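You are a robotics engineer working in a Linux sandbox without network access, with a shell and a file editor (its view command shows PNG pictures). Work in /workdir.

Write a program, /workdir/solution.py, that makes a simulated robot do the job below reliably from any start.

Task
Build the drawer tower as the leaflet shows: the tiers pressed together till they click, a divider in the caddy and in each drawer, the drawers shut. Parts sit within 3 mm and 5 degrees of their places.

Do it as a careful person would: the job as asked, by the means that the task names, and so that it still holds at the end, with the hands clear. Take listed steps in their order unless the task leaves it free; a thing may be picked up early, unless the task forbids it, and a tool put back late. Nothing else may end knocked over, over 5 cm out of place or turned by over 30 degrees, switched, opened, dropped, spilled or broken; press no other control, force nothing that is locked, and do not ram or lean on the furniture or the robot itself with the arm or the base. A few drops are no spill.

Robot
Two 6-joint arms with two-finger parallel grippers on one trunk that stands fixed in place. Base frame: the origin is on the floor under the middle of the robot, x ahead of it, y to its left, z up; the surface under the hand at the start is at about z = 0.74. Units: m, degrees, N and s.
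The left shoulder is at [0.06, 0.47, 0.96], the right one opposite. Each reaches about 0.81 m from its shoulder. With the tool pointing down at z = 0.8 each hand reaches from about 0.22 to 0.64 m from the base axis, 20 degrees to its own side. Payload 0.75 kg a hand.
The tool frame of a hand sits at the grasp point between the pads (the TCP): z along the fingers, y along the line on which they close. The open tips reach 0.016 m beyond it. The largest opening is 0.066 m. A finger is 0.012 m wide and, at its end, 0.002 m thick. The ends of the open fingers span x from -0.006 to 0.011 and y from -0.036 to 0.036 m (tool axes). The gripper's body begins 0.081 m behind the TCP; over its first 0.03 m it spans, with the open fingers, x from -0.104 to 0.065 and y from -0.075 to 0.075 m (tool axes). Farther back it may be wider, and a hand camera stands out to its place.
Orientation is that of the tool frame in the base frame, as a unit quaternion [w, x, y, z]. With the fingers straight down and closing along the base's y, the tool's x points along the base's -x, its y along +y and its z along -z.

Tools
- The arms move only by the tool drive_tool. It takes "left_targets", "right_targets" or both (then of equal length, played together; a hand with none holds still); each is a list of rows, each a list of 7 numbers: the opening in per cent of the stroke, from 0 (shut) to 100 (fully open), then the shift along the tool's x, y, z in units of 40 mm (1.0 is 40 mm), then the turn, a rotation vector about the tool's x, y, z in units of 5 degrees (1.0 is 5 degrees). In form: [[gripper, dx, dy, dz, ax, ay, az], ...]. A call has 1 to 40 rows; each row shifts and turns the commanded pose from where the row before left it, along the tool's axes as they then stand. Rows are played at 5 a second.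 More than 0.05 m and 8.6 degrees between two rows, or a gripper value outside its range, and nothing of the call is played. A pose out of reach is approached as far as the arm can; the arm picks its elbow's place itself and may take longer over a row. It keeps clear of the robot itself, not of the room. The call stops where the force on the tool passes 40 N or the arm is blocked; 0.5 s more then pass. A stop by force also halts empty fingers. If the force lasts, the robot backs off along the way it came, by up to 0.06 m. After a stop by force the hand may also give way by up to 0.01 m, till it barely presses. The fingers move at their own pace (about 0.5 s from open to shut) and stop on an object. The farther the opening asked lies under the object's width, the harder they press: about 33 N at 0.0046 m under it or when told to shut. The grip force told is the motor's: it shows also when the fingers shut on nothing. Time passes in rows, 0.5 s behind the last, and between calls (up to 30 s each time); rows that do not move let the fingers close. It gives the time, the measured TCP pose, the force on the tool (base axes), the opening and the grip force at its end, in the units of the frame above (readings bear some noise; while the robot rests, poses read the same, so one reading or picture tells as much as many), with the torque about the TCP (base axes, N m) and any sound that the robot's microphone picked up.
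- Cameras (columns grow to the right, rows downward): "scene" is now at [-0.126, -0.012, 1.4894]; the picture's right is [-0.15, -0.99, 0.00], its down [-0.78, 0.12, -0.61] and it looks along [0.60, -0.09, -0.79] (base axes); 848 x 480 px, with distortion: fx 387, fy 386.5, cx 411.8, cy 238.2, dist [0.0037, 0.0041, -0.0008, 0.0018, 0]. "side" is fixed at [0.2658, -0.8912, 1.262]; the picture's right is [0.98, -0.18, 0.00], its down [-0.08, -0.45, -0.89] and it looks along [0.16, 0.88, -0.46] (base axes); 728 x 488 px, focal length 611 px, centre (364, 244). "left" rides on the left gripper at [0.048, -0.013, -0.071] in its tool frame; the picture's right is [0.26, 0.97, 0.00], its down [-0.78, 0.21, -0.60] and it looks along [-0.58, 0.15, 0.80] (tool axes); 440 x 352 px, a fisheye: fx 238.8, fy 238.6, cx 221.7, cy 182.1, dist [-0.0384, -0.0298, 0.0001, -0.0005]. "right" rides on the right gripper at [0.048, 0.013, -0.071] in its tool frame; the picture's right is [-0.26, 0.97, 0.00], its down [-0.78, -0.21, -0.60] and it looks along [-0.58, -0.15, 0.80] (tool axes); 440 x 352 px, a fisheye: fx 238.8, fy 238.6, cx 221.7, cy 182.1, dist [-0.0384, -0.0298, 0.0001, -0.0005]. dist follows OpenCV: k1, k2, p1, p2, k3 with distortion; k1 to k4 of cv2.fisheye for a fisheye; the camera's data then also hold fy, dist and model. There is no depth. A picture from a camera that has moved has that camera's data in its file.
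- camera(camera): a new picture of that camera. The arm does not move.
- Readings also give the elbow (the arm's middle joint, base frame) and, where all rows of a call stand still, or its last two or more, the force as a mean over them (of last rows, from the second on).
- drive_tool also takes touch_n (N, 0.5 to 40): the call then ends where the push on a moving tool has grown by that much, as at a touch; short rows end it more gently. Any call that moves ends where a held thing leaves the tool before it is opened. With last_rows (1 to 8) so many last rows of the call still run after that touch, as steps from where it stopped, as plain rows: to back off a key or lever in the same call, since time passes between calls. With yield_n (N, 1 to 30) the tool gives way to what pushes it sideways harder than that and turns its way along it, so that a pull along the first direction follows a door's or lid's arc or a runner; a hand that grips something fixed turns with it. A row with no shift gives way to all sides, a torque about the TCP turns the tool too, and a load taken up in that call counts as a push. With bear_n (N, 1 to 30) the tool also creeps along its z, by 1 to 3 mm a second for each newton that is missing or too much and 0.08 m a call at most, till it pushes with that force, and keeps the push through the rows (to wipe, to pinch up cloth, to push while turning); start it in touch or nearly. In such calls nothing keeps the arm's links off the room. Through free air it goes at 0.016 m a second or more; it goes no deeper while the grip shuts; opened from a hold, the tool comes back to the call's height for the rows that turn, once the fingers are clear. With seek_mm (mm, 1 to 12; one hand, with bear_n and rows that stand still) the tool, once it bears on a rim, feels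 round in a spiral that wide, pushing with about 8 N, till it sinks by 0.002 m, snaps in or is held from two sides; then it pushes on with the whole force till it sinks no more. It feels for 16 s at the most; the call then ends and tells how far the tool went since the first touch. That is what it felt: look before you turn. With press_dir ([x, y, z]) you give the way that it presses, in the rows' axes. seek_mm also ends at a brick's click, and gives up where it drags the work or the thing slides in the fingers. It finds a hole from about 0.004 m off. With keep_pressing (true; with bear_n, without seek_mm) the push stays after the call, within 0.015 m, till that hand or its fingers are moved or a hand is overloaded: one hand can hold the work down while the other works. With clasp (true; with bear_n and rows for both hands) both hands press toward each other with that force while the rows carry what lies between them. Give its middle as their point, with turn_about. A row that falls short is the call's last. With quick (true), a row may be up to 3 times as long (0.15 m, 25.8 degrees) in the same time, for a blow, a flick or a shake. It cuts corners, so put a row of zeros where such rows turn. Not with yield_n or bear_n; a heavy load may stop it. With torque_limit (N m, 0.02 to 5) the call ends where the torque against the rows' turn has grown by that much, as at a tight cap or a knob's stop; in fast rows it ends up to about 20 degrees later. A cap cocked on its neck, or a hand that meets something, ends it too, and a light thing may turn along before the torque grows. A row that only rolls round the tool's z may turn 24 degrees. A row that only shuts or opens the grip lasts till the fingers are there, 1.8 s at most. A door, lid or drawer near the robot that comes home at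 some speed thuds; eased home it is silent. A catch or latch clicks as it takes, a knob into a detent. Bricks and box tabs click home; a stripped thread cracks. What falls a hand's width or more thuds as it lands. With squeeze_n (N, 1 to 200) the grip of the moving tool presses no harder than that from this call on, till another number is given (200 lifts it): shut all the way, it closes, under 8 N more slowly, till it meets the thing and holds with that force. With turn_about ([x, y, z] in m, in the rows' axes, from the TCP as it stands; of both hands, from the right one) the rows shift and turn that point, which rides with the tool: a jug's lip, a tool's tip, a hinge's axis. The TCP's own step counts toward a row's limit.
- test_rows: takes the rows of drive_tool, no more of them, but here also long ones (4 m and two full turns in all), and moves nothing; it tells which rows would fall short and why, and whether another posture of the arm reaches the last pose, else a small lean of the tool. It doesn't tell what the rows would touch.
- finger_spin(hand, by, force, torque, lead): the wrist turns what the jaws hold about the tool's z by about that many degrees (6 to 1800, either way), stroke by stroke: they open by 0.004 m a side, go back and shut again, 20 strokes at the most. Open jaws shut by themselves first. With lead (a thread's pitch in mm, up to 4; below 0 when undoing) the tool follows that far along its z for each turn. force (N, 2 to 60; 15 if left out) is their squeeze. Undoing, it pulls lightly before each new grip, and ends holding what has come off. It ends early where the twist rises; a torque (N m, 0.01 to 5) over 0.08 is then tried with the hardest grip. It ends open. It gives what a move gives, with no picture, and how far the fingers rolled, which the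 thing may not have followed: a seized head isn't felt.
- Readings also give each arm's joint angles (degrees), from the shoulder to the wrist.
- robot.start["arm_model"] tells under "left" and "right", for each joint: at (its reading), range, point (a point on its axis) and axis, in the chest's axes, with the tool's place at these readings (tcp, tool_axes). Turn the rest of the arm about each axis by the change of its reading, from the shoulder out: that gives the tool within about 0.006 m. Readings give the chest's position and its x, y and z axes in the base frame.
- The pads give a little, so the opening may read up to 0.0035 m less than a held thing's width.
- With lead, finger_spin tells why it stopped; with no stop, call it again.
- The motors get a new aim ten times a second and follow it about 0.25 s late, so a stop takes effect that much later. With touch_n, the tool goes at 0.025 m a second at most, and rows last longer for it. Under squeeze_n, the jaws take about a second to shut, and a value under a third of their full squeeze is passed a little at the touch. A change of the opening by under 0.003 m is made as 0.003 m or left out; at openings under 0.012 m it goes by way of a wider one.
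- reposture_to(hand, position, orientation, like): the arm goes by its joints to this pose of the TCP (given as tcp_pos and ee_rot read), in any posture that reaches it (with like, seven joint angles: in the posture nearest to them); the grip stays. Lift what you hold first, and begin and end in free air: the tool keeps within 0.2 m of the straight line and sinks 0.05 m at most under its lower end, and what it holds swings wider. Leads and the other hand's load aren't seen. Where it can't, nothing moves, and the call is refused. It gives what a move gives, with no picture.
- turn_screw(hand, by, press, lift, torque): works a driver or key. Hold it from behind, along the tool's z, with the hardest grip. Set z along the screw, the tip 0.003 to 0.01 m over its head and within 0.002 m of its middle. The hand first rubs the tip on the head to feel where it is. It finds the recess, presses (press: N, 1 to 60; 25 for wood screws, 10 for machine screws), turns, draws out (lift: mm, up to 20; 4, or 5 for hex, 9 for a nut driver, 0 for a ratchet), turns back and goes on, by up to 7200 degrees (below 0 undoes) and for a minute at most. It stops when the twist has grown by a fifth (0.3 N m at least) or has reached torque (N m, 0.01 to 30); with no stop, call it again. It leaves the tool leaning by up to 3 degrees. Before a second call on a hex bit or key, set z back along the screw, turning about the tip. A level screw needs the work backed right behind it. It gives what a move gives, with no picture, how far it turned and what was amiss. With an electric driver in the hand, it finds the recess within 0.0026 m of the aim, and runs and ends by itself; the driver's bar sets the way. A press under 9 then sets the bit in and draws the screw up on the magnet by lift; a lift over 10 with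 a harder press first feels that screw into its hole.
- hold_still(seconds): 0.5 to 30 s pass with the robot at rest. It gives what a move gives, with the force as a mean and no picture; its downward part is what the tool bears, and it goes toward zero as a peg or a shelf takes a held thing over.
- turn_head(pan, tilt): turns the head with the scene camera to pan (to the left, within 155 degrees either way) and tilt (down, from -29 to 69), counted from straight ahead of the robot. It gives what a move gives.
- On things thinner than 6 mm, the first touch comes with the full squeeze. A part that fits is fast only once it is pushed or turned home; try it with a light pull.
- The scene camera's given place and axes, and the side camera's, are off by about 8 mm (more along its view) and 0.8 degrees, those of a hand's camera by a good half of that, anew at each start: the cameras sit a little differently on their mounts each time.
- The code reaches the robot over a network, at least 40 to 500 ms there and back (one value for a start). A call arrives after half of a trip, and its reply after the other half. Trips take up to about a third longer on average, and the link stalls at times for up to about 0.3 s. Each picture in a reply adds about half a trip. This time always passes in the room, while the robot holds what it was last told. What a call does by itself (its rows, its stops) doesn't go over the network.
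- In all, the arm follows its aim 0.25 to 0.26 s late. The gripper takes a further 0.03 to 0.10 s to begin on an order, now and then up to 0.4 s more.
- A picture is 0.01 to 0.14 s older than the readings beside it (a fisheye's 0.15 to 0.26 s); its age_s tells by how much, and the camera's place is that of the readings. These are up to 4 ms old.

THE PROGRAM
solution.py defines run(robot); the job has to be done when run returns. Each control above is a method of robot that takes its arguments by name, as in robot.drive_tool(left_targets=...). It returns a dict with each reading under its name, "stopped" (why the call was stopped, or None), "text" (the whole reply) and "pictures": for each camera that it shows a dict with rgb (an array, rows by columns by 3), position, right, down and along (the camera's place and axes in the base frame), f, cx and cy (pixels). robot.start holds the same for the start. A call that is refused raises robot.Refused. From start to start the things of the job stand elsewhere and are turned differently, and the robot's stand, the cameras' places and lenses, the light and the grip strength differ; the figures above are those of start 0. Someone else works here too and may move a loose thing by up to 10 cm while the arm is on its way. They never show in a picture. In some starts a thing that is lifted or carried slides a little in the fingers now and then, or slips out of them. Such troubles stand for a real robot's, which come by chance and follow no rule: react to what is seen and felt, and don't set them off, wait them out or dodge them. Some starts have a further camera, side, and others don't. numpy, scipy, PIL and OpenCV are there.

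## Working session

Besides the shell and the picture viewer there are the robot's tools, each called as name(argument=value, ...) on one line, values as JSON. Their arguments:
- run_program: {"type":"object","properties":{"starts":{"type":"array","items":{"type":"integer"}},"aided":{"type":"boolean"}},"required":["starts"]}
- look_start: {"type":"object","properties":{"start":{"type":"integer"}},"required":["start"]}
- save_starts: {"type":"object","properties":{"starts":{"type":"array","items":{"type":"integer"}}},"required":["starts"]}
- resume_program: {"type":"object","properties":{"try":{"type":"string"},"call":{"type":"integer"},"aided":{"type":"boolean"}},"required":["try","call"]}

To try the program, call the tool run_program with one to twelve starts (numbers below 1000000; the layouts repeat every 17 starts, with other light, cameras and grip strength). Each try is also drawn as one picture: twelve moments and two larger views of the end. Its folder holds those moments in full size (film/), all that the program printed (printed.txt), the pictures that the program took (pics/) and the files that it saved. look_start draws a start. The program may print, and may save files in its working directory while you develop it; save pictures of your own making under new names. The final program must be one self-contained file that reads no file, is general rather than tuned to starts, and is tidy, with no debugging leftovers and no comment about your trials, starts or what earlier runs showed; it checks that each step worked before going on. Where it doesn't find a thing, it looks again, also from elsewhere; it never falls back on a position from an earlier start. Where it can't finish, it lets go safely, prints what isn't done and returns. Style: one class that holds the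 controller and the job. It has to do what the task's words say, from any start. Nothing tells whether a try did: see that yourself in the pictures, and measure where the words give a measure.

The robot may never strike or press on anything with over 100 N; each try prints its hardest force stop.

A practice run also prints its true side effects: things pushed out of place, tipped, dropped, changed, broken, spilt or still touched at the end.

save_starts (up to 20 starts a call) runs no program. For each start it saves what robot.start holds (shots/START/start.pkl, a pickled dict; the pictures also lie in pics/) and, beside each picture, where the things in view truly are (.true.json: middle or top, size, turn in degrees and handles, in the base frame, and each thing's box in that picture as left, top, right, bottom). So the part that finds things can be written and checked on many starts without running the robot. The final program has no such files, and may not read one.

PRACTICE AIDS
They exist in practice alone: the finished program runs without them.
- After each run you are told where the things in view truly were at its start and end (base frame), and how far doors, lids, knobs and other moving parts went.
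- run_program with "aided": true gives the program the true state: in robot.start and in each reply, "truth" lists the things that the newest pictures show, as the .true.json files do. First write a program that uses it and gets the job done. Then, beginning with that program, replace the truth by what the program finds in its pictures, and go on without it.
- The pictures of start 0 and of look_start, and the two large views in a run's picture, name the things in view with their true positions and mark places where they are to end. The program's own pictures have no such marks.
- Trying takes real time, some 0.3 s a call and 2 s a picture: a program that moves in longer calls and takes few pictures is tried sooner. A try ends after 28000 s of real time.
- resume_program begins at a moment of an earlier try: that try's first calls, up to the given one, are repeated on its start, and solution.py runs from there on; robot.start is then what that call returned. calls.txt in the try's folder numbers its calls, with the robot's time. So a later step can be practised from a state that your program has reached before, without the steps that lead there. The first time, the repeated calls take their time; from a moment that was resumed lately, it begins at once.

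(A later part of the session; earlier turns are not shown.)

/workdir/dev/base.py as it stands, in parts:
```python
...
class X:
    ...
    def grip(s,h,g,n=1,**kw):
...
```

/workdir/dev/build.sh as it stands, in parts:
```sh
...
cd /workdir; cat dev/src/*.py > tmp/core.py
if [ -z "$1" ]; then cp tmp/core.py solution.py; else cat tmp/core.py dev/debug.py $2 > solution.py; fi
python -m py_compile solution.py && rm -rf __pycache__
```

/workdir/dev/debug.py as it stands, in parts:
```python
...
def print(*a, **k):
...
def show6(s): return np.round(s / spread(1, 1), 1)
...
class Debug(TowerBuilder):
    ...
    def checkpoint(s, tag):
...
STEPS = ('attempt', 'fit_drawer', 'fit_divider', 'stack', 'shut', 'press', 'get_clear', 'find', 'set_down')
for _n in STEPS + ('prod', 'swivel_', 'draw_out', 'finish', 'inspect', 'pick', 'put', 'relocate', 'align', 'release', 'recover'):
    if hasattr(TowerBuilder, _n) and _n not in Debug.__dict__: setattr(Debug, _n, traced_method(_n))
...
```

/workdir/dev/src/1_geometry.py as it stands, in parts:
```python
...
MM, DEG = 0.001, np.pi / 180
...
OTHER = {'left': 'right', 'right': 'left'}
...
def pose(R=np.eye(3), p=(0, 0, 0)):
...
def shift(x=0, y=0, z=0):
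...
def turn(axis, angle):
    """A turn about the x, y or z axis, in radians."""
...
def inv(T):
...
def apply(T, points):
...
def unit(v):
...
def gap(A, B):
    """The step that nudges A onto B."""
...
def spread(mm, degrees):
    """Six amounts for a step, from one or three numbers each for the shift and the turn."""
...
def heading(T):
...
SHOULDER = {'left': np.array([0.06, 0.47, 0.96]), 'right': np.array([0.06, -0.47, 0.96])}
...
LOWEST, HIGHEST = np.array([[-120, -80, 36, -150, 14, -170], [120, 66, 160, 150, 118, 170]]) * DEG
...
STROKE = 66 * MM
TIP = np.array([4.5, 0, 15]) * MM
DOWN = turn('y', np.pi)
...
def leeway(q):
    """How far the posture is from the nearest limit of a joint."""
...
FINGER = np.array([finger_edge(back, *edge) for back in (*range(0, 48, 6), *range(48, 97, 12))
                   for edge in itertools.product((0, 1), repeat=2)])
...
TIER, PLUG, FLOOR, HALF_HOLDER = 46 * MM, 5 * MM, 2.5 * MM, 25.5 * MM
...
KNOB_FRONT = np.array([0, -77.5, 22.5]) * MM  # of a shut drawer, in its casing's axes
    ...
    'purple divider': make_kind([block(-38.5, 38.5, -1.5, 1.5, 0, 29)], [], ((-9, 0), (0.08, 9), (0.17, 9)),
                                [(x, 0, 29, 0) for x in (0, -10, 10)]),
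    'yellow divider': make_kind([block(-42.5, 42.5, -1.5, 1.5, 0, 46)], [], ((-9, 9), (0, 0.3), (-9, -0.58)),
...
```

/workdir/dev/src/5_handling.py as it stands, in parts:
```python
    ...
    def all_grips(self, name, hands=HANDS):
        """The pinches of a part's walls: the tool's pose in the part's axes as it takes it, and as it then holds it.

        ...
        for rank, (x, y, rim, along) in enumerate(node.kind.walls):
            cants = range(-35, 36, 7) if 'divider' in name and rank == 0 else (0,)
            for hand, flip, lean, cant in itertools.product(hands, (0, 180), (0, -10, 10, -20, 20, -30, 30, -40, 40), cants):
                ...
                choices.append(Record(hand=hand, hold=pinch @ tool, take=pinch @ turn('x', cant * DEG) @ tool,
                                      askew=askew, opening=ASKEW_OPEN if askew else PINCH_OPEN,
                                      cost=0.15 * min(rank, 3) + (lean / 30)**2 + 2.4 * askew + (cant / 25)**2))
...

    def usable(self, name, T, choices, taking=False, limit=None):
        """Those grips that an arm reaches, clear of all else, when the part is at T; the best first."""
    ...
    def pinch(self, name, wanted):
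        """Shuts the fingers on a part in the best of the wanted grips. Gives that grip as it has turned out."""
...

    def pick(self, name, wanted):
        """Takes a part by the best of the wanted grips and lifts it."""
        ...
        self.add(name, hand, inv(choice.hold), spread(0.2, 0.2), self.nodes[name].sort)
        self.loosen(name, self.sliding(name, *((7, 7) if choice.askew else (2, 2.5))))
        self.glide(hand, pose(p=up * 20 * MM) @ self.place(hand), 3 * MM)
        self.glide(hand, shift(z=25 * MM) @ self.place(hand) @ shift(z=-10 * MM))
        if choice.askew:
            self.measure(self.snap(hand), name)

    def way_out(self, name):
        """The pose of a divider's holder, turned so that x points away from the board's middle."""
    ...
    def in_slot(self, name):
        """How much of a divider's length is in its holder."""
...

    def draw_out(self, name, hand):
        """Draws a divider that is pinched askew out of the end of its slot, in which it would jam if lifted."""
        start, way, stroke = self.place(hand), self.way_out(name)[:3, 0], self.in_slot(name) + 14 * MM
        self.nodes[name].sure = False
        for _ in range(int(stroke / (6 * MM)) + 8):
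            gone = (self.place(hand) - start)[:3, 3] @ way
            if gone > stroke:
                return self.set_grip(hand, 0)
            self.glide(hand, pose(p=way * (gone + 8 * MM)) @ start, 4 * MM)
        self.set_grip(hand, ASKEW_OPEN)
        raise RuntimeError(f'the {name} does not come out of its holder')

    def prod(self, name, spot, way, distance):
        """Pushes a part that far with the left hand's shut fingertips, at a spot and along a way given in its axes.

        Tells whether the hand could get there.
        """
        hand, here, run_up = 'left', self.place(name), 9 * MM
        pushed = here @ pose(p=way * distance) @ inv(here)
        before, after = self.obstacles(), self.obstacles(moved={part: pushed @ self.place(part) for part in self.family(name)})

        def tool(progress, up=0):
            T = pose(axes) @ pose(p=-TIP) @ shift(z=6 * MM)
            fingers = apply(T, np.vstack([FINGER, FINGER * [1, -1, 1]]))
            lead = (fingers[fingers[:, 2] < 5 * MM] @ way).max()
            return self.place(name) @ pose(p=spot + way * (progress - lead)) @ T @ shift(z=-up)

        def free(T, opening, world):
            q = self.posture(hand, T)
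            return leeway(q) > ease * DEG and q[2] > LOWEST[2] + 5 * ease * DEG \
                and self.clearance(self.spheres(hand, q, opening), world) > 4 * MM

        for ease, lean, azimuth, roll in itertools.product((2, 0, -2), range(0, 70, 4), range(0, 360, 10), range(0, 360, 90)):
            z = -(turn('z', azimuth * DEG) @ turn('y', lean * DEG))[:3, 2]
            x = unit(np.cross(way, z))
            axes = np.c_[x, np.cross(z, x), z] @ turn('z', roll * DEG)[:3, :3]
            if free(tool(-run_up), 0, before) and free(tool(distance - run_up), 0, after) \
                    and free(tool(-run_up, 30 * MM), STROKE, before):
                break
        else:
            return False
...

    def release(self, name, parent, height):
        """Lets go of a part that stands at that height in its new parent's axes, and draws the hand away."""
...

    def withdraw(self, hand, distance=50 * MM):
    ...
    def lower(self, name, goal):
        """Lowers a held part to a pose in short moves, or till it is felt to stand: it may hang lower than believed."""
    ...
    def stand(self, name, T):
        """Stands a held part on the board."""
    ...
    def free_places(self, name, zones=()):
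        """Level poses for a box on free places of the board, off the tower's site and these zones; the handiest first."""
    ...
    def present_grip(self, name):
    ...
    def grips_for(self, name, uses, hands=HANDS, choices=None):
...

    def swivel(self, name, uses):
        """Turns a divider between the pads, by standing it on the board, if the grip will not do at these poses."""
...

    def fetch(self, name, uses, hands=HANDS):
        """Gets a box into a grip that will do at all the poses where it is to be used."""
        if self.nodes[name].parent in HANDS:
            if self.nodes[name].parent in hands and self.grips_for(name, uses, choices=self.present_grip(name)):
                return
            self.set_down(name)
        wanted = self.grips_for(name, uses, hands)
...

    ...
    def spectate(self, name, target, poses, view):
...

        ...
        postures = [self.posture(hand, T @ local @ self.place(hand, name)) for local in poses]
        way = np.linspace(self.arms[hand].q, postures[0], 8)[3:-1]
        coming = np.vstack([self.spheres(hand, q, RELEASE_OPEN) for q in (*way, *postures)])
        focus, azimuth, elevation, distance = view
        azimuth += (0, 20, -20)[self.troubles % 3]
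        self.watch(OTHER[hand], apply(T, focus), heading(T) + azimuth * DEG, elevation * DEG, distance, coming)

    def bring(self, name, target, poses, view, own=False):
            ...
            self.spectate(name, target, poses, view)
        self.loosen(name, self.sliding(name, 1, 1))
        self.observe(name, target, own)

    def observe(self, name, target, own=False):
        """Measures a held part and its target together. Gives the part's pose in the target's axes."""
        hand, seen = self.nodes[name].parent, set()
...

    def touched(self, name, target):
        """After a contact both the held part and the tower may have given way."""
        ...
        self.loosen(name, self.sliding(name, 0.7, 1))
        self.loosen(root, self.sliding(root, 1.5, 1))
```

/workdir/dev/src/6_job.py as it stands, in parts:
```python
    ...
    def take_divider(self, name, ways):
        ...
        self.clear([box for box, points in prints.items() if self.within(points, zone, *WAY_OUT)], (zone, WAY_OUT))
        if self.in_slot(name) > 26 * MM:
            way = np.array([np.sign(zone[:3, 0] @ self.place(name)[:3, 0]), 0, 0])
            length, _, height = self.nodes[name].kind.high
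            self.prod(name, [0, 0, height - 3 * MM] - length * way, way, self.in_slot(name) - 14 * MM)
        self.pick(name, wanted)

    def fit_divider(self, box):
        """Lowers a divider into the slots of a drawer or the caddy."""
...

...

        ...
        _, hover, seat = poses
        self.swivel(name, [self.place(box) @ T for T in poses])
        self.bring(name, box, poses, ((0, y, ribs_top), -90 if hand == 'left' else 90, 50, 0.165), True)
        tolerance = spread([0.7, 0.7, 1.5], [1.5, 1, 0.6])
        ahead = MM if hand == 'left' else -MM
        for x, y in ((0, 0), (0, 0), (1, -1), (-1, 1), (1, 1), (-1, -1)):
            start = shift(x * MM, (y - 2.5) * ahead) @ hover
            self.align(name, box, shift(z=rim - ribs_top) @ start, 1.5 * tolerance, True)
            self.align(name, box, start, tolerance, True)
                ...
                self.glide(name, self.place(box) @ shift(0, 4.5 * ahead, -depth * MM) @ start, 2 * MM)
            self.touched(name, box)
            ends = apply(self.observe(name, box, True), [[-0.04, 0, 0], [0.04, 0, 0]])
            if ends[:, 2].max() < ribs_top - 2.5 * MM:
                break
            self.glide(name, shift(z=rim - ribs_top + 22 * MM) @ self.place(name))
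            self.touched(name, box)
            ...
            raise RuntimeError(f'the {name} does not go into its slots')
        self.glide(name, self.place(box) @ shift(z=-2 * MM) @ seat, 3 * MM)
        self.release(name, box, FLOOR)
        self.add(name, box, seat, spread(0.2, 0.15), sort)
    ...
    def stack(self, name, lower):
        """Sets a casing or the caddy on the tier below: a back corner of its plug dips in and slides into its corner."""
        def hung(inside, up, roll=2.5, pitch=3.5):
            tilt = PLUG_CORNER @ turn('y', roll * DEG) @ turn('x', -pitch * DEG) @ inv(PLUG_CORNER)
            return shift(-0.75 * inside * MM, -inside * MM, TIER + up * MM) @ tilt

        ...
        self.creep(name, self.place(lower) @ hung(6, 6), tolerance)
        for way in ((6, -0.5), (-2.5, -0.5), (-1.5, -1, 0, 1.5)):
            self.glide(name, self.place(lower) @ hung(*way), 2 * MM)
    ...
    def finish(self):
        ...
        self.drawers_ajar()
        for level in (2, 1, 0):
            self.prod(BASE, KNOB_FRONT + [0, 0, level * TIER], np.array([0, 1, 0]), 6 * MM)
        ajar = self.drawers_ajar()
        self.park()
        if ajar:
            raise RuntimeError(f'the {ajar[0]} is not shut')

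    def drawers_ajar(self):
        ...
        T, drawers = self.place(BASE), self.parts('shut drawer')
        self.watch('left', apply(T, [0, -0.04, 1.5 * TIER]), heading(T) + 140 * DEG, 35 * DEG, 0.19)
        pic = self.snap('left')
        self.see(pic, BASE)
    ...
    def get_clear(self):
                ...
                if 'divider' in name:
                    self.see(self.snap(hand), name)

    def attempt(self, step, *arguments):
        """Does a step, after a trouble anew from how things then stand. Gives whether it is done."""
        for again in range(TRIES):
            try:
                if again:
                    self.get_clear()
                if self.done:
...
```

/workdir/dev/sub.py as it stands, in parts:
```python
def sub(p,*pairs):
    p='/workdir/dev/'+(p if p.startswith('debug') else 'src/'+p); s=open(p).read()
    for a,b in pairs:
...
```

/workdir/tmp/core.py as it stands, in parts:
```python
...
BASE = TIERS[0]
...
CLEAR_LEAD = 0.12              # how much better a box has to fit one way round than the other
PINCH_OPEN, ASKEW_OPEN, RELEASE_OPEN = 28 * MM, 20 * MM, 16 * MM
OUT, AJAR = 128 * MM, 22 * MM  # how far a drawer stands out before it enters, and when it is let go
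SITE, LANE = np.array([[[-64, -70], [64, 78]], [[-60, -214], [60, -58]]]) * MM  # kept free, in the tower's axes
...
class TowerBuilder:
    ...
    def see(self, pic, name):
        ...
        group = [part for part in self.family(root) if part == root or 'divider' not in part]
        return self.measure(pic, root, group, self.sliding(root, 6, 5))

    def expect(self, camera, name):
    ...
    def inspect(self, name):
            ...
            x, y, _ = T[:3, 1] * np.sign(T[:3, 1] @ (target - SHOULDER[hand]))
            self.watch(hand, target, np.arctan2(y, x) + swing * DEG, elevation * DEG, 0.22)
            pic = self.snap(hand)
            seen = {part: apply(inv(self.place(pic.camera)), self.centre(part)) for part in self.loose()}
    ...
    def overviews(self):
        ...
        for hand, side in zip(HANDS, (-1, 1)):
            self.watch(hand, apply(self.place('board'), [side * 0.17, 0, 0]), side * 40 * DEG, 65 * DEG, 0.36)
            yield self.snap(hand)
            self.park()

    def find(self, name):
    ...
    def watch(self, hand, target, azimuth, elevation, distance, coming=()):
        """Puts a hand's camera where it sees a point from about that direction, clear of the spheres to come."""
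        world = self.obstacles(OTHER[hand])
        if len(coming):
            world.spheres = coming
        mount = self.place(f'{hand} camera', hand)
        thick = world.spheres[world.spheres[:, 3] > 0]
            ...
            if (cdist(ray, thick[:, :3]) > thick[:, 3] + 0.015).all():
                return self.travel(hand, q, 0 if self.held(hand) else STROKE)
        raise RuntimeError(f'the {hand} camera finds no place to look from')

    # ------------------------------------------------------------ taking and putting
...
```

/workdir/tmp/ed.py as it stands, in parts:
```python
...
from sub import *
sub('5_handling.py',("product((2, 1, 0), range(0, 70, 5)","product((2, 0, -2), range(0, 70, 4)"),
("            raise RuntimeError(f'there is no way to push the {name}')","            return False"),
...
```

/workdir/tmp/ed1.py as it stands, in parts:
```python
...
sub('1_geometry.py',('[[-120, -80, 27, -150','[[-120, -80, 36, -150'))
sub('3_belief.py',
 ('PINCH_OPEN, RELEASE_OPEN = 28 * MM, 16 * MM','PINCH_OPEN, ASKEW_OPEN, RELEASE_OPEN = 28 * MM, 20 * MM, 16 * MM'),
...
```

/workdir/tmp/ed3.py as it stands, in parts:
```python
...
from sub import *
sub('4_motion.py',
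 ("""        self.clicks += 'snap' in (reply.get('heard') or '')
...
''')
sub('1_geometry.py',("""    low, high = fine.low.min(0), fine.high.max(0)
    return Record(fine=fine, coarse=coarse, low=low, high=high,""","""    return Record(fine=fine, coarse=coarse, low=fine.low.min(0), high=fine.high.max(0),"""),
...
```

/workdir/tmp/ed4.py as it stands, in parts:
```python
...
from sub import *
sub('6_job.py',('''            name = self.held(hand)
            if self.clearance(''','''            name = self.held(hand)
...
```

```bash
cd /workdir; cat > tmp/e.py <<'EOF'
import sys; sys.path.insert(0,'/workdir/dev')
from sub import *
sub('1_geometry.py',("for x in (0, -10, 10)]","for x in (0, -15, 15)]"))
sub('3_belief.py',
("""            self.watch(hand, target, np.arctan2(y, x) + swing * DEG, elevation * DEG, 0.22)
""","""            if not self.watch(hand, target, np.arctan2(y, x) + swing * DEG, elevation * DEG, 0.22):
                continue
"""),
("""            self.watch(hand, apply(self.place('board'), [side * 0.17, 0, 0]), side * 40 * DEG, 65 * DEG, 0.36)
            yield self.snap(hand)
            self.park()
""","""            if self.watch(hand, apply(self.place('board'), [side * 0.17, 0, 0]), side * 40 * DEG, 65 * DEG, 0.36):
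                yield self.snap(hand)
                self.park()
"""),
("""        return self.measure(pic, root, group, self.sliding(root, 6, 5))
""","""        return self.measure(pic, root, group, self.sliding(root, *((10, 8) if 'divider' in root else (7, 5))))
"""),
("PINCH_OPEN, ASKEW_OPEN, RELEASE_OPEN = 28 * MM, 20 * MM, 16 * MM\n","PINCH_OPEN, ASKEW_OPEN, RELEASE_OPEN, REGRIP_OPEN = np.array([28, 20, 16, 8]) * MM\nRUN_UP = 9 * MM                # of fingertips that are to push a part\n"))
sub('4_motion.py',
('''        """Puts a hand's camera where it sees a point from about that direction, clear of the spheres to come."""
''','''        """Puts a hand's camera where it sees a point from about that direction, clear of the spheres to come.

        Tells whether there is such a place.
        """
'''),
("""                return self.travel(hand, q, 0 if self.held(hand) else STROKE)
        raise RuntimeError(f'the {hand} camera finds no place to look from')""",
"""                self.travel(hand, q, 0 if self.held(hand) else STROKE)
                return True
        return False"""))
sub('5_handling.py',
("if 'divider' in name and rank == 0 else (0,)","if 'divider' in name and x else (0,)"),
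("askew=askew, opening=","x=x, askew=askew, opening="),
("""        self.loosen(name, self.sliding(name, *((7, 7) if choice.askew else (2, 2.5))))
""","""        self.nodes[name].taken = choice.hold
        self.loosen(name, self.sliding(name, *((7, 7) if choice.askew else (2, 2.5))))
"""),
("""            self.measure(self.snap(hand), name)

""","""            self.see(self.snap(hand), name)

    def sunk(self, name):
        \"\"\"How far a part has slid down between the fingers since they took it.\"\"\"
        node = self.nodes[name]
        return (apply(inv(node.T), TIP) - apply(node.taken, TIP))[2]

"""))
between('5_handling.py','    def draw_out(self','    def release(self','''    def draw_out(self, name, hand):
        """Swings a divider that is pinched askew out of the end of its slot, in which it would jam if lifted."""
        arm, start, way = self.arms[hand], self.place(hand), self.way_out(name)[:3, 0]
        swing = np.sign(np.cross(start[:3, 3] - SHOULDER[hand], way)[2]) * np.eye(6)[0] * DEG
        self.nodes[name].sure = False
        for _ in range(8):
            self.drive(hand, [arm.q + swing * share for share in (1 / 3, 2 / 3, 1)])
            if (self.place(hand) - start)[:3, 3] @ way > self.in_slot(name) + 8 * MM and arm.opening < 3.2 * MM:
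                return self.set_grip(hand, 0)
        self.set_grip(hand, ASKEW_OPEN)
        raise RuntimeError(f'the {name} does not come out of its holder')

    def prodding(self, name, spot, way, distance):
        """Plans for the left hand's shut fingertips to push a part that far, at a spot and along a way in its axes.

        Gives the tool's pose as a function of how far it has pushed and how far it is drawn back, or None.
        """
        here = self.place(name)
        pushed = here @ pose(p=way * distance) @ inv(here)
        before, after = self.obstacles(), self.obstacles(moved={part: pushed @ self.place(part) for part in self.family(name)})

        def tool(progress, back=0):
            T = pose(axes) @ pose(p=-TIP) @ shift(z=6 * MM)
            fingers = apply(T, np.vstack([FINGER, FINGER * [1, -1, 1]]))
            lead = (fingers[fingers[:, 2] < 5 * MM] @ way).max()
            return self.place(name) @ pose(p=spot + way * (progress - lead)) @ T @ shift(z=-back)

        def free(T, opening, world):
            q = self.posture('left', T)
            return leeway(q) > ease * DEG and q[2] > LOWEST[2] + 5 * ease * DEG \\
                and self.clearance(self.spheres('left', q, opening), world) > 4 * MM

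        for ease, lean, azimuth, roll in itertools.product((2, 0, -2), range(0, 70, 4), range(0, 360, 10), range(0, 360, 90)):
            z = -(turn('z', azimuth * DEG) @ turn('y', lean * DEG))[:3, 2]
            x = unit(np.cross(way, z))
            axes = np.c_[x, np.cross(z, x), z] @ turn('z', roll * DEG)[:3, :3]
            if free(tool(-RUN_UP), 0, before) and free(tool(distance - RUN_UP), 0, after) \\
                    and free(tool(-RUN_UP, 30 * MM), STROKE, before):
                return tool
        return None

    def prod(self, name, tool, way, distance):
        """Pushes a part as planned, starting from over the run-up."""
        self.set_grip('left', 0)
        self.glide('left', tool(-RUN_UP, 4 * MM))
        self.settle('left', tool(-RUN_UP), spread(2, 1.5))
        for progress in np.linspace(0, distance, int(distance / (14 * MM)) + 2):
            self.glide('left', tool(progress), 4 * MM)
        self.glide('left', tool(distance - RUN_UP, 4 * MM))
        self.withdraw('left', 35 * MM)
        self.nodes[name].T = self.nodes[name].T @ pose(p=way * distance)
        self.loosen(name, np.diag(spread(0.5 + 5 * abs(way), [1, 0.1, 2])**2))

    def push_out(self, name, way):
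        """Pushes a divider along its slot till only its end is left in it, making up for what a push falls short."""
        length, _, height = self.nodes[name].kind.high
        tool, aim = self.prodding(name, [0, 0, height - 3 * MM] - length * way, way, self.in_slot(name) - 5 * MM), None
        for _ in range(4 if tool else 0):
            self.travel('left', self.posture('left', tool(-RUN_UP, 30 * MM)), STROKE)
            self.expect('left', name)
            if self.in_slot(name) < 13 * MM:
                break
            aim = 11 * MM if aim is None else 8 * MM - 0.8 * np.clip(self.in_slot(name) - aim, 0, 15 * MM)
            self.prod(name, tool, way, self.in_slot(name) - aim)

''')
between('5_handling.py','    def swivel(self','    def fetch(self','''    def regrip(self, name, uses):
        """Stands a divider on the board and shifts the parted fingers along it, to a grip that will do at these poses."""
        hand = self.nodes[name].parent
        side = self.place(hand, name)[1, 1]
        alike = [grip for grip in self.all_grips(name, (hand,)) if not grip.askew and grip.hold[1, 1] * side > 0]
        wanted = self.grips_for(name, uses, choices=alike)
        for T in self.free_places(name):
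            if self.usable(name, T, self.present_grip(name)) and self.usable(name, T, wanted):
                hold = self.usable(name, T, wanted)[0].hold
                self.stand(name, T)
                self.lay_flat(name, 'board', 0)
                self.set_grip(hand, REGRIP_OPEN)
                self.glide(hand, self.place(name) @ hold, 3 * MM)
                self.settle(hand, self.place(name) @ hold, spread([3, 2, 2], 3))
                self.set_grip(hand, 0)
                self.lift(name, hand, hold, 4)
                return self.see(self.snap(hand), name)
        raise RuntimeError(f'there is no free place for the {name}')

''')
between('5_handling.py','    def pick(self','    def sunk(self','''    def lift(self, name, hand, hold, doubt):
        """Lifts a pinched part off its seat; the hold is known to about so many mm and degrees."""
        up = self.place(name)[:3, 2]
        self.add(name, hand, inv(hold), spread(0.2, 0.2), self.nodes[name].sort)
        self.nodes[name].taken = hold
        self.loosen(name, self.sliding(name, doubt, doubt))
        self.glide(hand, pose(p=up * 20 * MM) @ self.place(hand), 3 * MM)
        self.glide(hand, shift(z=25 * MM) @ self.place(hand) @ shift(z=-10 * MM))

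    def pick(self, name, wanted):
        """Takes a part by the best of the wanted grips and lifts it."""
        choice = self.pinch(name, wanted)
        if choice.askew:
            self.draw_out(name, choice.hand)
        self.lift(name, choice.hand, choice.hold, 7 if choice.askew else 2.3)
        if choice.askew:
            self.see(self.snap(choice.hand), name)

''')
sub('5_handling.py',
("""            if self.nodes[name].parent in hands and self.grips_for(name, uses, choices=self.present_grip(name)):
                return
""","""            if self.nodes[name].parent in hands and self.grip_will_do(name, uses):
                return
"""),
("""    def regrip(self""","""    def grip_will_do(self, name, uses):
        return self.sunk(name) < (4 if 'purple' in name else 8) * MM and self.grips_for(name, uses, choices=self.present_grip(name))

    def regrip(self"""),
("""        way = np.linspace(self.arms[hand].q, postures[0], 8)[3:-1]
        coming = np.vstack([self.spheres(hand, q, RELEASE_OPEN) for q in (*way, *postures)])
""",""),
("""        self.watch(OTHER[hand], apply(T, focus), heading(T) + azimuth * DEG, elevation * DEG, distance, coming)
""","""        for way in (np.linspace(self.arms[hand].q, postures[0], 8)[5:-1], ()):
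            coming = np.vstack([self.spheres(hand, q, RELEASE_OPEN) for q in (*way, *postures)])
            if self.watch(OTHER[hand], apply(T, focus), heading(T) + azimuth * DEG, elevation * DEG, distance, coming):
                return
        raise RuntimeError(f'the {OTHER[hand]} camera finds no place to look from')
"""),
("""        self.loosen(name, self.sliding(name, 1, 1))
        self.observe(name, target, own)
""","""        self.loosen(name, self.sliding(name, 1, 1))
        self.observe(name, target, own)
        if self.sunk(name) > 8 * MM:
            raise RuntimeError(f'the {name} has slid in the fingers')
"""))
sub('6_job.py',
("roll=2.5, pitch=3.5","roll=1.8, pitch=2"),
("return shift(-0.75 * inside * MM, -inside * MM, TIER + up * MM) @ tilt","return shift(-0.75 * inside * MM, (1 - inside) * MM, TIER + up * MM) @ tilt"),
("hung(6, ","hung(5.5, "),
("((6, -0.5), (-2.5, -0.5), (-1.5, -1, 0, 1.5))","((5.5, 0.5), (-2.5, 0), (-2, -1, 0, 1))"),
("""        if self.in_slot(name) > 26 * MM:
            way = np.array([np.sign(zone[:3, 0] @ self.place(name)[:3, 0]), 0, 0])
            length, _, height = self.nodes[name].kind.high
            self.prod(name, [0, 0, height - 3 * MM] - length * way, way, self.in_slot(name) - 14 * MM)
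        self.pick(name, wanted)
""","""        outward = np.sign(zone[:3, 0] @ self.place(name)[:3, 0])
        if self.in_slot(name) > 13 * MM:
            self.push_out(name, np.array([outward, 0, 0]))
        wanted = [grip for grip in wanted if grip.x * outward >= 0]
        if not self.usable(name, self.place(name), wanted, True, 1):
            wanted = [grip for grip in self.all_grips(name) if grip.x * outward >= 0]
        self.pick(name, wanted)
"""),
("""        self.swivel(name, [self.place(box) @ T for T in poses])
""","""        uses = [self.place(box) @ T for T in poses]
        if not self.grip_will_do(name, uses):
            self.regrip(name, uses)
"""),
("""        for x, y in ((0, 0), (0, 0), (1, -1), (-1, 1), (1, 1), (-1, -1)):
            start = shift(x * MM, (y - 2.5) * ahead) @ hover
""","""        for aside, along in ((0, 0), (0, 0), (1, -1), (-1, 1), (1, 1), (-1, -1)):
            start = shift(aside * MM, (along - 2.5) * ahead) @ hover
"""),
("""            self.touched(name, box)
            ends = apply(self.observe(name, box, True), [[-0.04, 0, 0], [0.04, 0, 0]])
            if ends[:, 2].max() < ribs_top - 2.5 * MM:
                break
""","""            if self.between_ribs(name, box):
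                break
"""),
("""        self.glide(name, self.place(box) @ shift(z=-2 * MM) @ seat, 3 * MM)
""","""        self.lower(name, self.place(box) @ shift(z=-2 * MM) @ seat)
"""),
("""    def fit_divider(self""","""    def between_ribs(self, name, box):
        \"\"\"Tells whether both ends of a held divider are in their slots.

        One that is behind a drawer's ribs may have drawn the drawer out, but unlike one between them it can go backward.
        \"\"\"
        y, ribs_top, _ = SLOT[self.nodes[box].sort]
        self.touched(name, box)
        if apply(self.observe(name, box, True), [[-0.04, 0, 0], [0.04, 0, 0]])[:, 2].max() > ribs_top - 2.5 * MM:
            return False
        if box != 'caddy':
            T = self.place(name, box)
            self.glide(name, self.place(box) @ pose(T[:3, :3], (0, y + 8 * MM, ribs_top - 11 * MM)), 3 * MM)
            self.touched(name, box, 3)
            self.observe(name, box, True)
        return abs(self.place(name, box)[1, 3] - y - 0.5 * MM) < 4 * MM

    def fit_divider(self"""),
("""        for level in (2, 1, 0):
            self.prod(BASE, KNOB_FRONT + [0, 0, level * TIER], np.array([0, 1, 0]), 6 * MM)
""","""        for level in (2, 1, 0):
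            way = np.array([0, 1, 0])
            tool = self.prodding(BASE, KNOB_FRONT + [0, 0, level * TIER], way, 6 * MM)
            if tool:
                self.travel('left', self.posture('left', tool(-RUN_UP, 30 * MM)), 0)
                self.prod(BASE, tool, way, 6 * MM)
"""),
("""        self.watch('left', apply(T, [0, -0.04, 1.5 * TIER]), heading(T) + 140 * DEG, 35 * DEG, 0.19)
""","""        if not self.watch('left', apply(T, [0, -0.04, 1.5 * TIER]), heading(T) + 140 * DEG, 35 * DEG, 0.19):
            raise RuntimeError('the left camera finds no place to look from')
"""))
sub('5_handling.py',("def touched(self, name, target):","def touched(self, name, target, mm=1.5):"),("self.sliding(root, 1.5, 1))","self.sliding(root, mm, 1))"))
sub('debug.py',("'swivel_'","'regrip', 'push_out'"))
EOF
python tmp/e.py
cat > tmp/exp.py <<'EOF'
def experiment(b):
    b.attempt(b.find_parts); b.done=1; b.review(); b.home=b.site=b.choose_site()
    name=max(b.loose('purple divider'),key=lambda n:b.centre(n)[0])
    b.checkpoint('take')
    ways=[[b.site@shift(0,0,z)@turn('z',f) for z in (.15,.12,.095)] for f in (0,np.pi)]
    def tell(tag):
        s=b.see(b.snap('left'),name); builtins.print(tag,round(s,2),b.arms['left'].opening,show6(gap(pose(),b.place('left',name)@pose(p=TIP)@DOWN)))
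    b.take_divider(name,ways); tell('TAKEN')
    b.checkpoint('regrip')
    b.regrip(name,max(ways,key=lambda w:leeway(b.posture('left',w[-1]@b.place('left',name))))); tell('REGRIP')
    b.set_grip('left',8*MM); del b.nodes[name]; b.withdraw('left')
    for name in (min(b.loose('purple divider'),key=lambda n:b.centre(n)[0]),'yellow divider'):
        c=b.pinch(name,[g for g in b.all_grips(name) if not g.askew]); h=c.hand
        b.glide(h,shift(z=20*MM)@b.place(h),3*MM)
        b.glide(h,shift(z=12*MM)@b.place(h)@shift(z=-5*MM)); b.set_grip(h,7*MM); b.withdraw(h)
    b.park(); b.checkpoint('dropped')
    for pic in b.overviews(): pass
EOF
dev/build.sh dbg tmp/exp.py; python -m pyflakes tmp/core.py 2>&1 | head
```

```text
python3.13: No module named pyflakes
```

run_program(starts=[68,69,70,72,78,79,80,81,82,83], aided=true)

```text
start 68: the program ran to its end; ended at 204 s after 84 calls; force stops 0; side effects: none; picture: runs/036_start68/film.png
truly, at the start (base frame, m): small cream drawer middle [0.388, 0.112, 0.773], turned 83.0 degrees; low purple divider middle [0.501, 0.124, 0.767], turned -102.0 degrees; small cream drawer middle [0.435, 0.315, 0.773], turned 81.0 degrees; low purple divider middle [0.548, 0.114, 0.767], turned -102.0 degrees; small cream drawer middle [0.578, 0.276, 0.773], turned 172.0 degrees; low purple divider middle [0.595, 0.104, 0.767], turned -102.0 degrees; tall yellow divider middle [0.486, -0.19, 0.776], turned -102.0 degrees; pink casing middle [0.319, -0.362, 0.778], turned -40.0 degrees; teal casing middle [0.36, -0.165, 0.778], turned 60.0 degrees; white brush caddy middle [0.483, -0.411, 0.786], turned -19.0 degrees; grey work board middle [0.43, -0.02, 0.752], turned -102.0 degrees; white casing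 middle [0.474, -0.029, 0.778], turned -102.0 degrees
truly, at the end (base frame, m): small cream drawer middle [0.388, 0.112, 0.773], turned 83.0 degrees; low purple divider middle [0.501, 0.124, 0.767], turned -102.0 degrees; small cream drawer middle [0.435, 0.315, 0.773], turned 81.0 degrees; low purple divider middle [0.548, 0.114, 0.767], turned -102.0 degrees; small cream drawer middle [0.363, 0.218, 0.773], turned -92.0 degrees; low purple divider middle [0.608, 0.157, 0.767], turned -105.0 degrees; tall yellow divider middle [0.486, -0.19, 0.776], turned -102.0 degrees; pink casing middle [0.319, -0.362, 0.778], turned -40.0 degrees; teal casing middle [0.36, -0.165, 0.778], turned 60.0 degrees; white brush caddy middle [0.483, -0.411, 0.786], turned -19.0 degrees; towel middle [0.86, 0.35, 0.766], its own corners [[0.847, 0.258, 0.743], [0.92, 0.332, 0.743], [0.935, 0.449, 0.743], [0.792, 0.285, 0.773]], 20% lying open; white casing middle [0.474, -0.029, 0.778], turned -102.0 degrees; drawer tower leaflet middle [0.785, -0.062, 0.873], turned -108.0 degrees; grey work board middle [0.43, -0.02, 0.752], turned -102.0 degrees
RuntimeError: the purple divider 3 does not come out of its holder

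start 69: the program ran to its end; ended at 280 s after 143 calls; force stops 0; side effects: none; picture: runs/036_start69/film.png
truly, at the start (base frame, m): small cream drawer middle [0.367, 0.158, 0.773], turned 152.0 degrees; low purple divider middle [0.518, 0.12, 0.767], turned -100.0 degrees; small cream drawer middle [0.428, 0.347, 0.773], turned 65.0 degrees; low purple divider middle [0.565, 0.111, 0.767], turned -100.0 degrees; small cream drawer middle [0.592, 0.277, 0.773], turned 61.0 degrees; low purple divider middle [0.612, 0.103, 0.767], turned -100.0 degrees; tall yellow divider middle [0.512, -0.194, 0.776], turned -100.0 degrees; pink casing middle [0.318, -0.393, 0.776], turned -155.0 degrees; teal casing middle [0.338, -0.044, 0.778], turned -107.0 degrees; white brush caddy middle [0.513, -0.393, 0.786], turned 35.0 degrees; grey work board middle [0.451, -0.026, 0.752], turned -100.0 degrees; white casing middle [0.495, -0.034, 0.778], turned -100.0 degrees
truly, at the end (base frame, m): small cream drawer middle [0.367, 0.158, 0.773], turned 152.0 degrees; low purple divider middle [0.518, 0.122, 0.767], turned -100.0 degrees; small cream drawer middle [0.428, 0.347, 0.773], turned 65.0 degrees; low purple divider middle [0.565, 0.111, 0.767], turned -100.0 degrees; small cream drawer middle [0.307, -0.174, 0.773], turned -15.0 degrees; low purple divider middle [0.502, 0.244, 0.754], turned -105.0 degrees; tall yellow divider middle [0.512, -0.197, 0.776], turned -100.0 degrees; pink casing middle [0.318, -0.393, 0.776], turned -155.0 degrees; teal casing middle [0.338, -0.044, 0.778], turned -107.0 degrees; white brush caddy middle [0.513, -0.393, 0.786], turned 35.0 degrees
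TAKEN 0.7 0.0018 [ 26.6   0.2  18.3  13.2  -0.8 179.5]
REGRIP 0.77 0.0018 [  1.4   0.1  18.7  15.3  -0.4 179.3]

start 70: the program ran to its end; ended at 294 s after 139 calls; force stops 0; side effects: none; picture: runs/036_start70/film.png
truly, at the start (base frame, m): small cream drawer middle [0.378, 0.095, 0.773], turned -124.0 degrees; low purple divider middle [0.536, 0.103, 0.767], turned -104.0 degrees; small cream drawer middle [0.465, 0.338, 0.773], turned 25.0 degrees; low purple divider middle [0.582, 0.092, 0.767], turned -104.0 degrees; small cream drawer middle [0.613, 0.228, 0.773], turned -102.0 degrees; low purple divider middle [0.629, 0.08, 0.767], turned -104.0 degrees; tall yellow divider middle [0.51, -0.21, 0.776], turned -104.0 degrees; pink casing middle [0.286, -0.363, 0.778], turned -122.0 degrees; teal casing middle [0.326, -0.151, 0.778], turned 170.0 degrees; white brush caddy middle [0.5, -0.425, 0.786], turned -144.0 degrees; grey work board middle [0.46, -0.038, 0.752], turned -104.0 degrees; white casing middle [0.504, -0.049, 0.778], turned -104.0 degrees
truly, at the end (base frame, m): small cream drawer middle [0.378, 0.095, 0.773], turned -124.0 degrees; low purple divider middle [0.555, 0.101, 0.761], turned -104.0 degrees; small cream drawer middle [0.465, 0.338, 0.773], turned 25.0 degrees; low purple divider middle [0.582, 0.09, 0.767], turned -104.0 degrees; small cream drawer middle [0.448, 0.204, 0.773], turned -106.0 degrees; low purple divider middle [0.456, 0.205, 0.77], turned -46.0 degrees; tall yellow divider middle [0.509, -0.213, 0.776], turned -104.0 degrees; pink casing middle [0.286, -0.363, 0.778], turned -122.0 degrees; teal casing middle [0.326, -0.151, 0.778], turned 170.0 degrees; white brush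 caddy middle [0.5, -0.425, 0.786], turned -144.0 degrees
TAKEN 0.79 0.0021 [  25.2    0.3   23.6  -10.9    1.6 -179.4]
REGRIP 0.77 0.0018 [   3.     0.3   15.9  -28.3    0.7 -177.5]

start 72: the program ran to its end; ended at 181 s after 72 calls; force stops 0; side effects: none; picture: runs/036_start72/film.png
truly, at the start (base frame, m): small cream drawer middle [0.431, 0.183, 0.773], turned -89.0 degrees; low purple divider middle [0.553, 0.169, 0.767], turned -92.0 degrees; small cream drawer middle [0.426, 0.362, 0.773], turned 139.0 degrees; low purple divider middle [0.601, 0.167, 0.767], turned -92.0 degrees; small cream drawer middle [0.591, 0.404, 0.77], turned -169.0 degrees; low purple divider middle [0.649, 0.165, 0.767], turned -92.0 degrees; tall yellow divider middle [0.59, -0.143, 0.776], turned -92.0 degrees; pink casing middle [0.383, -0.272, 0.778], turned -178.0 degrees; teal casing middle [0.405, -0.03, 0.778], turned -69.0 degrees; white brush caddy middle [0.582, -0.323, 0.786], turned -144.0 degrees; grey work board middle [0.507, 0.016, 0.752], turned -92.0 degrees; white casing middle [0.552, 0.014, 0.778], turned -92.0 degrees
truly, at the end (base frame, m): small cream drawer middle [0.431, 0.183, 0.773], turned -89.0 degrees; low purple divider middle [0.554, 0.169, 0.767], turned -92.0 degrees; small cream drawer middle [0.427, 0.363, 0.773], turned 139.0 degrees; low purple divider middle [0.602, 0.167, 0.767], turned -92.0 degrees; small cream drawer middle [0.591, 0.404, 0.77], turned -169.0 degrees; low purple divider middle [0.653, 0.214, 0.767], turned -94.0 degrees; tall yellow divider middle [0.591, -0.143, 0.776], turned -92.0 degrees; pink casing middle [0.383, -0.271, 0.778], turned -178.0 degrees; teal casing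 middle [0.405, -0.03, 0.778], turned -69.0 degrees; white brush caddy middle [0.582, -0.323, 0.786], turned -144.0 degrees; towel middle [0.87, 0.452, 0.766], its own corners [[0.872, 0.359, 0.743], [0.931, 0.444, 0.743], [0.927, 0.562, 0.743], [0.813, 0.377, 0.773]], 20% lying open; drawer tower leaflet middle [0.883, 0.098, 0.873], turned -106.0 degrees; white casing middle [0.552, 0.014, 0.778], turned -92.0 degrees; grey work board middle [0.507, 0.016, 0.752], turned -92.0 degrees
RuntimeError: the purple divider 3 does not come out of its holder

start 78: the program ran to its end; ended at 266 s after 114 calls; force stops 0; side effects: none; picture: runs/036_start78/film.png
truly, at the start (base frame, m): small cream drawer middle [0.392, 0.094, 0.773], turned -146.0 degrees; low purple divider middle [0.535, 0.18, 0.767], turned -90.0 degrees; small cream drawer middle [0.441, 0.34, 0.773], turned -45.0 degrees; low purple divider middle [0.583, 0.18, 0.767], turned -90.0 degrees; small cream drawer middle [0.601, 0.415, 0.769], turned 93.0 degrees; low purple divider middle [0.631, 0.18, 0.767], turned -90.0 degrees; tall yellow divider middle [0.585, -0.13, 0.776], turned -90.0 degrees; pink casing middle [0.402, -0.366, 0.775], turned -111.0 degrees; teal casing middle [0.394, -0.091, 0.778], turned 71.0 degrees; white brush caddy middle [0.603, -0.358, 0.785], turned 15.0 degrees; grey work board middle [0.495, 0.025, 0.752], turned -90.0 degrees; white casing middle [0.54, 0.025, 0.778], turned -90.0 degrees
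truly, at the end (base frame, m): small cream drawer middle [0.392, 0.094, 0.773], turned -146.0 degrees; low purple divider middle [0.535, 0.182, 0.767], turned -90.0 degrees; small cream drawer middle [0.441, 0.34, 0.773], turned -45.0 degrees; low purple divider middle [0.583, 0.18, 0.767], turned -90.0 degrees; small cream drawer middle [0.601, 0.415, 0.769], turned 93.0 degrees; low purple divider middle [0.508, 0.281, 0.767], turned -90.0 degrees; tall yellow divider middle [0.585, -0.13, 0.776], turned -90.0 degrees; pink casing middle [0.402, -0.366, 0.775], turned -111.0 degrees; teal casing middle [0.394, -0.091, 0.778], turned 71.0 degrees; white brush caddy middle [0.603, -0.358, 0.785], turned 15.0 degrees
TAKEN 0.71 0.0018 [   3.6    0.1   17.   -47.3    0.3 -173.7]
REGRIP 0.68 0.0018 [   1.3    0.1   17.4  -30.6    0.2 -177.2]

start 79: the program ran to its end; ended at 372 s after 158 calls; force stops 0; side effects: none; picture: runs/036_start79/film.png
truly, at the start (base frame, m): small cream drawer middle [0.415, 0.148, 0.773], turned 171.0 degrees; low purple divider middle [0.564, 0.112, 0.767], turned -102.0 degrees; small cream drawer middle [0.484, 0.336, 0.773], turned -157.0 degrees; low purple divider middle [0.611, 0.102, 0.767], turned -102.0 degrees; small cream drawer middle [0.616, 0.248, 0.773], turned -14.0 degrees; low purple divider middle [0.658, 0.092, 0.767], turned -102.0 degrees; tall yellow divider middle [0.549, -0.202, 0.776], turned -102.0 degrees; pink casing middle [0.385, -0.339, 0.778], turned 108.0 degrees; teal casing middle [0.396, -0.095, 0.778], turned 159.0 degrees; white brush caddy middle [0.543, -0.415, 0.786], turned -103.0 degrees; grey work board middle [0.493, -0.032, 0.752], turned -102.0 degrees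; white casing middle [0.537, -0.041, 0.778], turned -102.0 degrees
truly, at the end (base frame, m): small cream drawer middle [0.415, 0.148, 0.773], turned 171.0 degrees; low purple divider middle [0.565, 0.114, 0.767], turned -102.0 degrees; small cream drawer middle [0.484, 0.336, 0.773], turned -157.0 degrees; low purple divider middle [0.612, 0.104, 0.767], turned -102.0 degrees; small cream drawer middle [0.64, 0.328, 0.771], turned 84.0 degrees; low purple divider middle [0.498, 0.224, 0.754], turned -150.0 degrees; tall yellow divider middle [0.55, -0.202, 0.776], turned -102.0 degrees; pink casing middle [0.385, -0.339, 0.778], turned 107.0 degrees; teal casing middle [0.396, -0.095, 0.778], turned 159.0 degrees; white brush caddy middle [0.544, -0.415, 0.786], turned -103.0 degrees
TAKEN 0.8 0.0021 [  23.6   -0.2   20.1  -37.7    0.2 -175.8]
REGRIP 0.71 0.0018 [   0.6    0.1   17.3  -31.3    0.1 -177.1]

start 80: the program ran to its end; ended at 215 s after 93 calls; force stops 0; side effects: none; picture: runs/036_start80/film.png
truly, at the start (base frame, m): small cream drawer middle [0.404, 0.088, 0.773], turned 56.0 degrees; low purple divider middle [0.558, 0.138, 0.767], turned -97.0 degrees; small cream drawer middle [0.439, 0.363, 0.773], turned -150.0 degrees; low purple divider middle [0.606, 0.132, 0.767], turned -97.0 degrees; small cream drawer middle [0.623, 0.354, 0.772], turned 149.0 degrees; low purple divider middle [0.654, 0.126, 0.767], turned -97.0 degrees; tall yellow divider middle [0.569, -0.176, 0.776], turned -97.0 degrees; pink casing middle [0.34, -0.379, 0.776], turned 20.0 degrees; teal casing middle [0.473, -0.217, 0.778], turned -178.0 degrees; white brush caddy middle [0.636, -0.334, 0.785], turned 106.0 degrees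; grey work board middle [0.499, -0.011, 0.752], turned -97.0 degrees; white casing middle [0.544, -0.017, 0.778], turned -97.0 degrees
truly, at the end (base frame, m): small cream drawer middle [0.404, 0.088, 0.773], turned 56.0 degrees; low purple divider middle [0.559, 0.138, 0.767], turned -97.0 degrees; small cream drawer middle [0.439, 0.363, 0.773], turned -150.0 degrees; low purple divider middle [0.606, 0.132, 0.767], turned -97.0 degrees; small cream drawer middle [0.443, 0.222, 0.773], turned 89.0 degrees; low purple divider middle [0.659, 0.195, 0.754], turned -104.0 degrees; tall yellow divider middle [0.569, -0.176, 0.776], turned -97.0 degrees; pink casing middle [0.34, -0.379, 0.776], turned 20.0 degrees; teal casing middle [0.473, -0.217, 0.778], turned -178.0 degrees; white brush caddy middle [0.636, -0.334, 0.785], turned 105.0 degrees; towel middle [0.898, 0.393, 0.766], its own corners [[0.892, 0.3, 0.743], [0.959, 0.38, 0.743], [0.965, 0.498, 0.743], [0.836, 0.322, 0.773]], 20% lying open; white casing middle [0.544, -0.017, 0.778], turned -97.0 degrees; drawer tower leaflet middle [0.895, 0.018, 0.873], turned -108.0 degrees; grey work board middle [0.499, -0.011, 0.752], turned -97.0 degrees
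RuntimeError: the purple divider 3 has slipped out of the fingers

start 81: the program ran to its end; ended at 280 s after 136 calls; force stops 0; side effects: none; picture: runs/036_start81/film.png
truly, at the start (base frame, m): small cream drawer middle [0.368, 0.151, 0.773], turned 58.0 degrees; low purple divider middle [0.5, 0.137, 0.767], turned -99.0 degrees; small cream drawer middle [0.393, 0.303, 0.773], turned 106.0 degrees; low purple divider middle [0.548, 0.13, 0.767], turned -99.0 degrees; small cream drawer middle [0.573, 0.29, 0.773], turned 37.0 degrees; low purple divider middle [0.595, 0.122, 0.767], turned -99.0 degrees; tall yellow divider middle [0.501, -0.177, 0.776], turned -99.0 degrees; pink casing middle [0.298, -0.359, 0.778], turned 86.0 degrees; teal casing middle [0.371, -0.197, 0.778], turned -23.0 degrees; white brush caddy middle [0.536, -0.397, 0.786], turned 22.0 degrees; grey work board middle [0.437, -0.01, 0.752], turned -99.0 degrees; white casing middle [0.481, -0.017, 0.778], turned -99.0 degrees
truly, at the end (base frame, m): small cream drawer middle [0.368, 0.151, 0.773], turned 58.0 degrees; low purple divider middle [0.501, 0.139, 0.767], turned -99.0 degrees; small cream drawer middle [0.393, 0.303, 0.773], turned 106.0 degrees; low purple divider middle [0.548, 0.13, 0.767], turned -99.0 degrees; small cream drawer middle [0.265, -0.157, 0.773], turned -31.0 degrees; low purple divider middle [0.489, 0.259, 0.767], turned -91.0 degrees; tall yellow divider middle [0.5, -0.179, 0.776], turned -99.0 degrees; pink casing middle [0.298, -0.359, 0.778], turned 86.0 degrees; teal casing middle [0.371, -0.197, 0.778], turned -23.0 degrees; white brush caddy middle [0.536, -0.397, 0.786], turned 22.0 degrees
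TAKEN 0.78 0.002 [  24.1    0.5   19.3    2.2    1.4 -179.7]
REGRIP 0.7 0.002 [  -0.9    0.2   16.8  -15.4    0.4 -179. ]

start 82: the program ran to its end; ended at 339 s after 156 calls; force stops 0; side effects: none; picture: runs/036_start82/film.png
truly, at the start (base frame, m): small cream drawer middle [0.345, 0.104, 0.773], turned -175.0 degrees; low purple divider middle [0.491, 0.121, 0.767], turned -98.0 degrees; small cream drawer middle [0.443, 0.285, 0.773], turned -147.0 degrees; low purple divider middle [0.539, 0.114, 0.767], turned -98.0 degrees; small cream drawer middle [0.6, 0.233, 0.773], turned -112.0 degrees; low purple divider middle [0.586, 0.108, 0.767], turned -98.0 degrees; tall yellow divider middle [0.499, -0.193, 0.776], turned -98.0 degrees; pink casing middle [0.338, -0.323, 0.778], turned -78.0 degrees; teal casing middle [0.323, -0.067, 0.778], turned 176.0 degrees; white brush caddy middle [0.498, -0.389, 0.786], turned -46.0 degrees; grey work board middle [0.43, -0.027, 0.752], turned -98.0 degrees; white casing middle [0.475, -0.033, 0.778], turned -98.0 degrees
truly, at the end (base frame, m): small cream drawer middle [0.345, 0.104, 0.773], turned -175.0 degrees; low purple divider middle [0.491, 0.121, 0.767], turned -98.0 degrees; small cream drawer middle [0.391, 0.292, 0.773], turned -151.0 degrees; low purple divider middle [0.538, 0.114, 0.767], turned -98.0 degrees; small cream drawer middle [0.277, -0.184, 0.773], turned -91.0 degrees; low purple divider middle [0.488, 0.245, 0.767], turned -105.0 degrees; tall yellow divider middle [0.527, -0.199, 0.761], turned -100.0 degrees; pink casing middle [0.338, -0.323, 0.778], turned -78.0 degrees; teal casing middle [0.323, -0.067, 0.778], turned 176.0 degrees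; white brush caddy middle [0.498, -0.389, 0.786], turned -46.0 degrees
TAKEN 0.64 0.0018 [ 17.   -0.   16.7  30.8  -0.1 177.3]
REGRIP 0.63 0.0018 [   0.3    0.1   18.4  -15.     0.3 -179.2]

start 83: the program ran to its end; ended at 112 s after 34 calls; force stops 0; side effects: none; picture: runs/036_start83/film.png
truly, at the start (base frame, m): small cream drawer middle [0.367, 0.123, 0.773], turned -48.0 degrees; low purple divider middle [0.535, 0.169, 0.767], turned -100.0 degrees; small cream drawer middle [0.413, 0.334, 0.773], turned 75.0 degrees; low purple divider middle [0.582, 0.161, 0.767], turned -100.0 degrees; small cream drawer middle [0.585, 0.359, 0.773], turned 43.0 degrees; low purple divider middle [0.63, 0.153, 0.767], turned -100.0 degrees; tall yellow divider middle [0.531, -0.145, 0.776], turned -100.0 degrees; pink casing middle [0.333, -0.346, 0.775], turned -96.0 degrees; teal casing middle [0.355, -0.115, 0.778], turned 86.0 degrees; white brush caddy middle [0.6, -0.303, 0.784], turned 57.0 degrees; grey work board middle [0.469, 0.023, 0.752], turned -100.0 degrees; white casing middle [0.513, 0.015, 0.778], turned -100.0 degrees
truly, at the end (base frame, m): small cream drawer middle [0.367, 0.123, 0.773], turned -48.0 degrees; low purple divider middle [0.535, 0.169, 0.767], turned -100.0 degrees; small cream drawer middle [0.413, 0.334, 0.773], turned 75.0 degrees; low purple divider middle [0.582, 0.161, 0.767], turned -100.0 degrees; small cream drawer middle [0.585, 0.359, 0.773], turned 43.0 degrees; low purple divider middle [0.63, 0.153, 0.767], turned -100.0 degrees; tall yellow divider middle [0.531, -0.145, 0.776], turned -100.0 degrees; pink casing middle [0.333, -0.346, 0.775], turned -96.0 degrees; teal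 casing middle [0.355, -0.115, 0.778], turned 86.0 degrees; white brush caddy middle [0.6, -0.303, 0.784], turned 57.0 degrees
RuntimeError: there is no way to bring the drawer 3 to a free place
```

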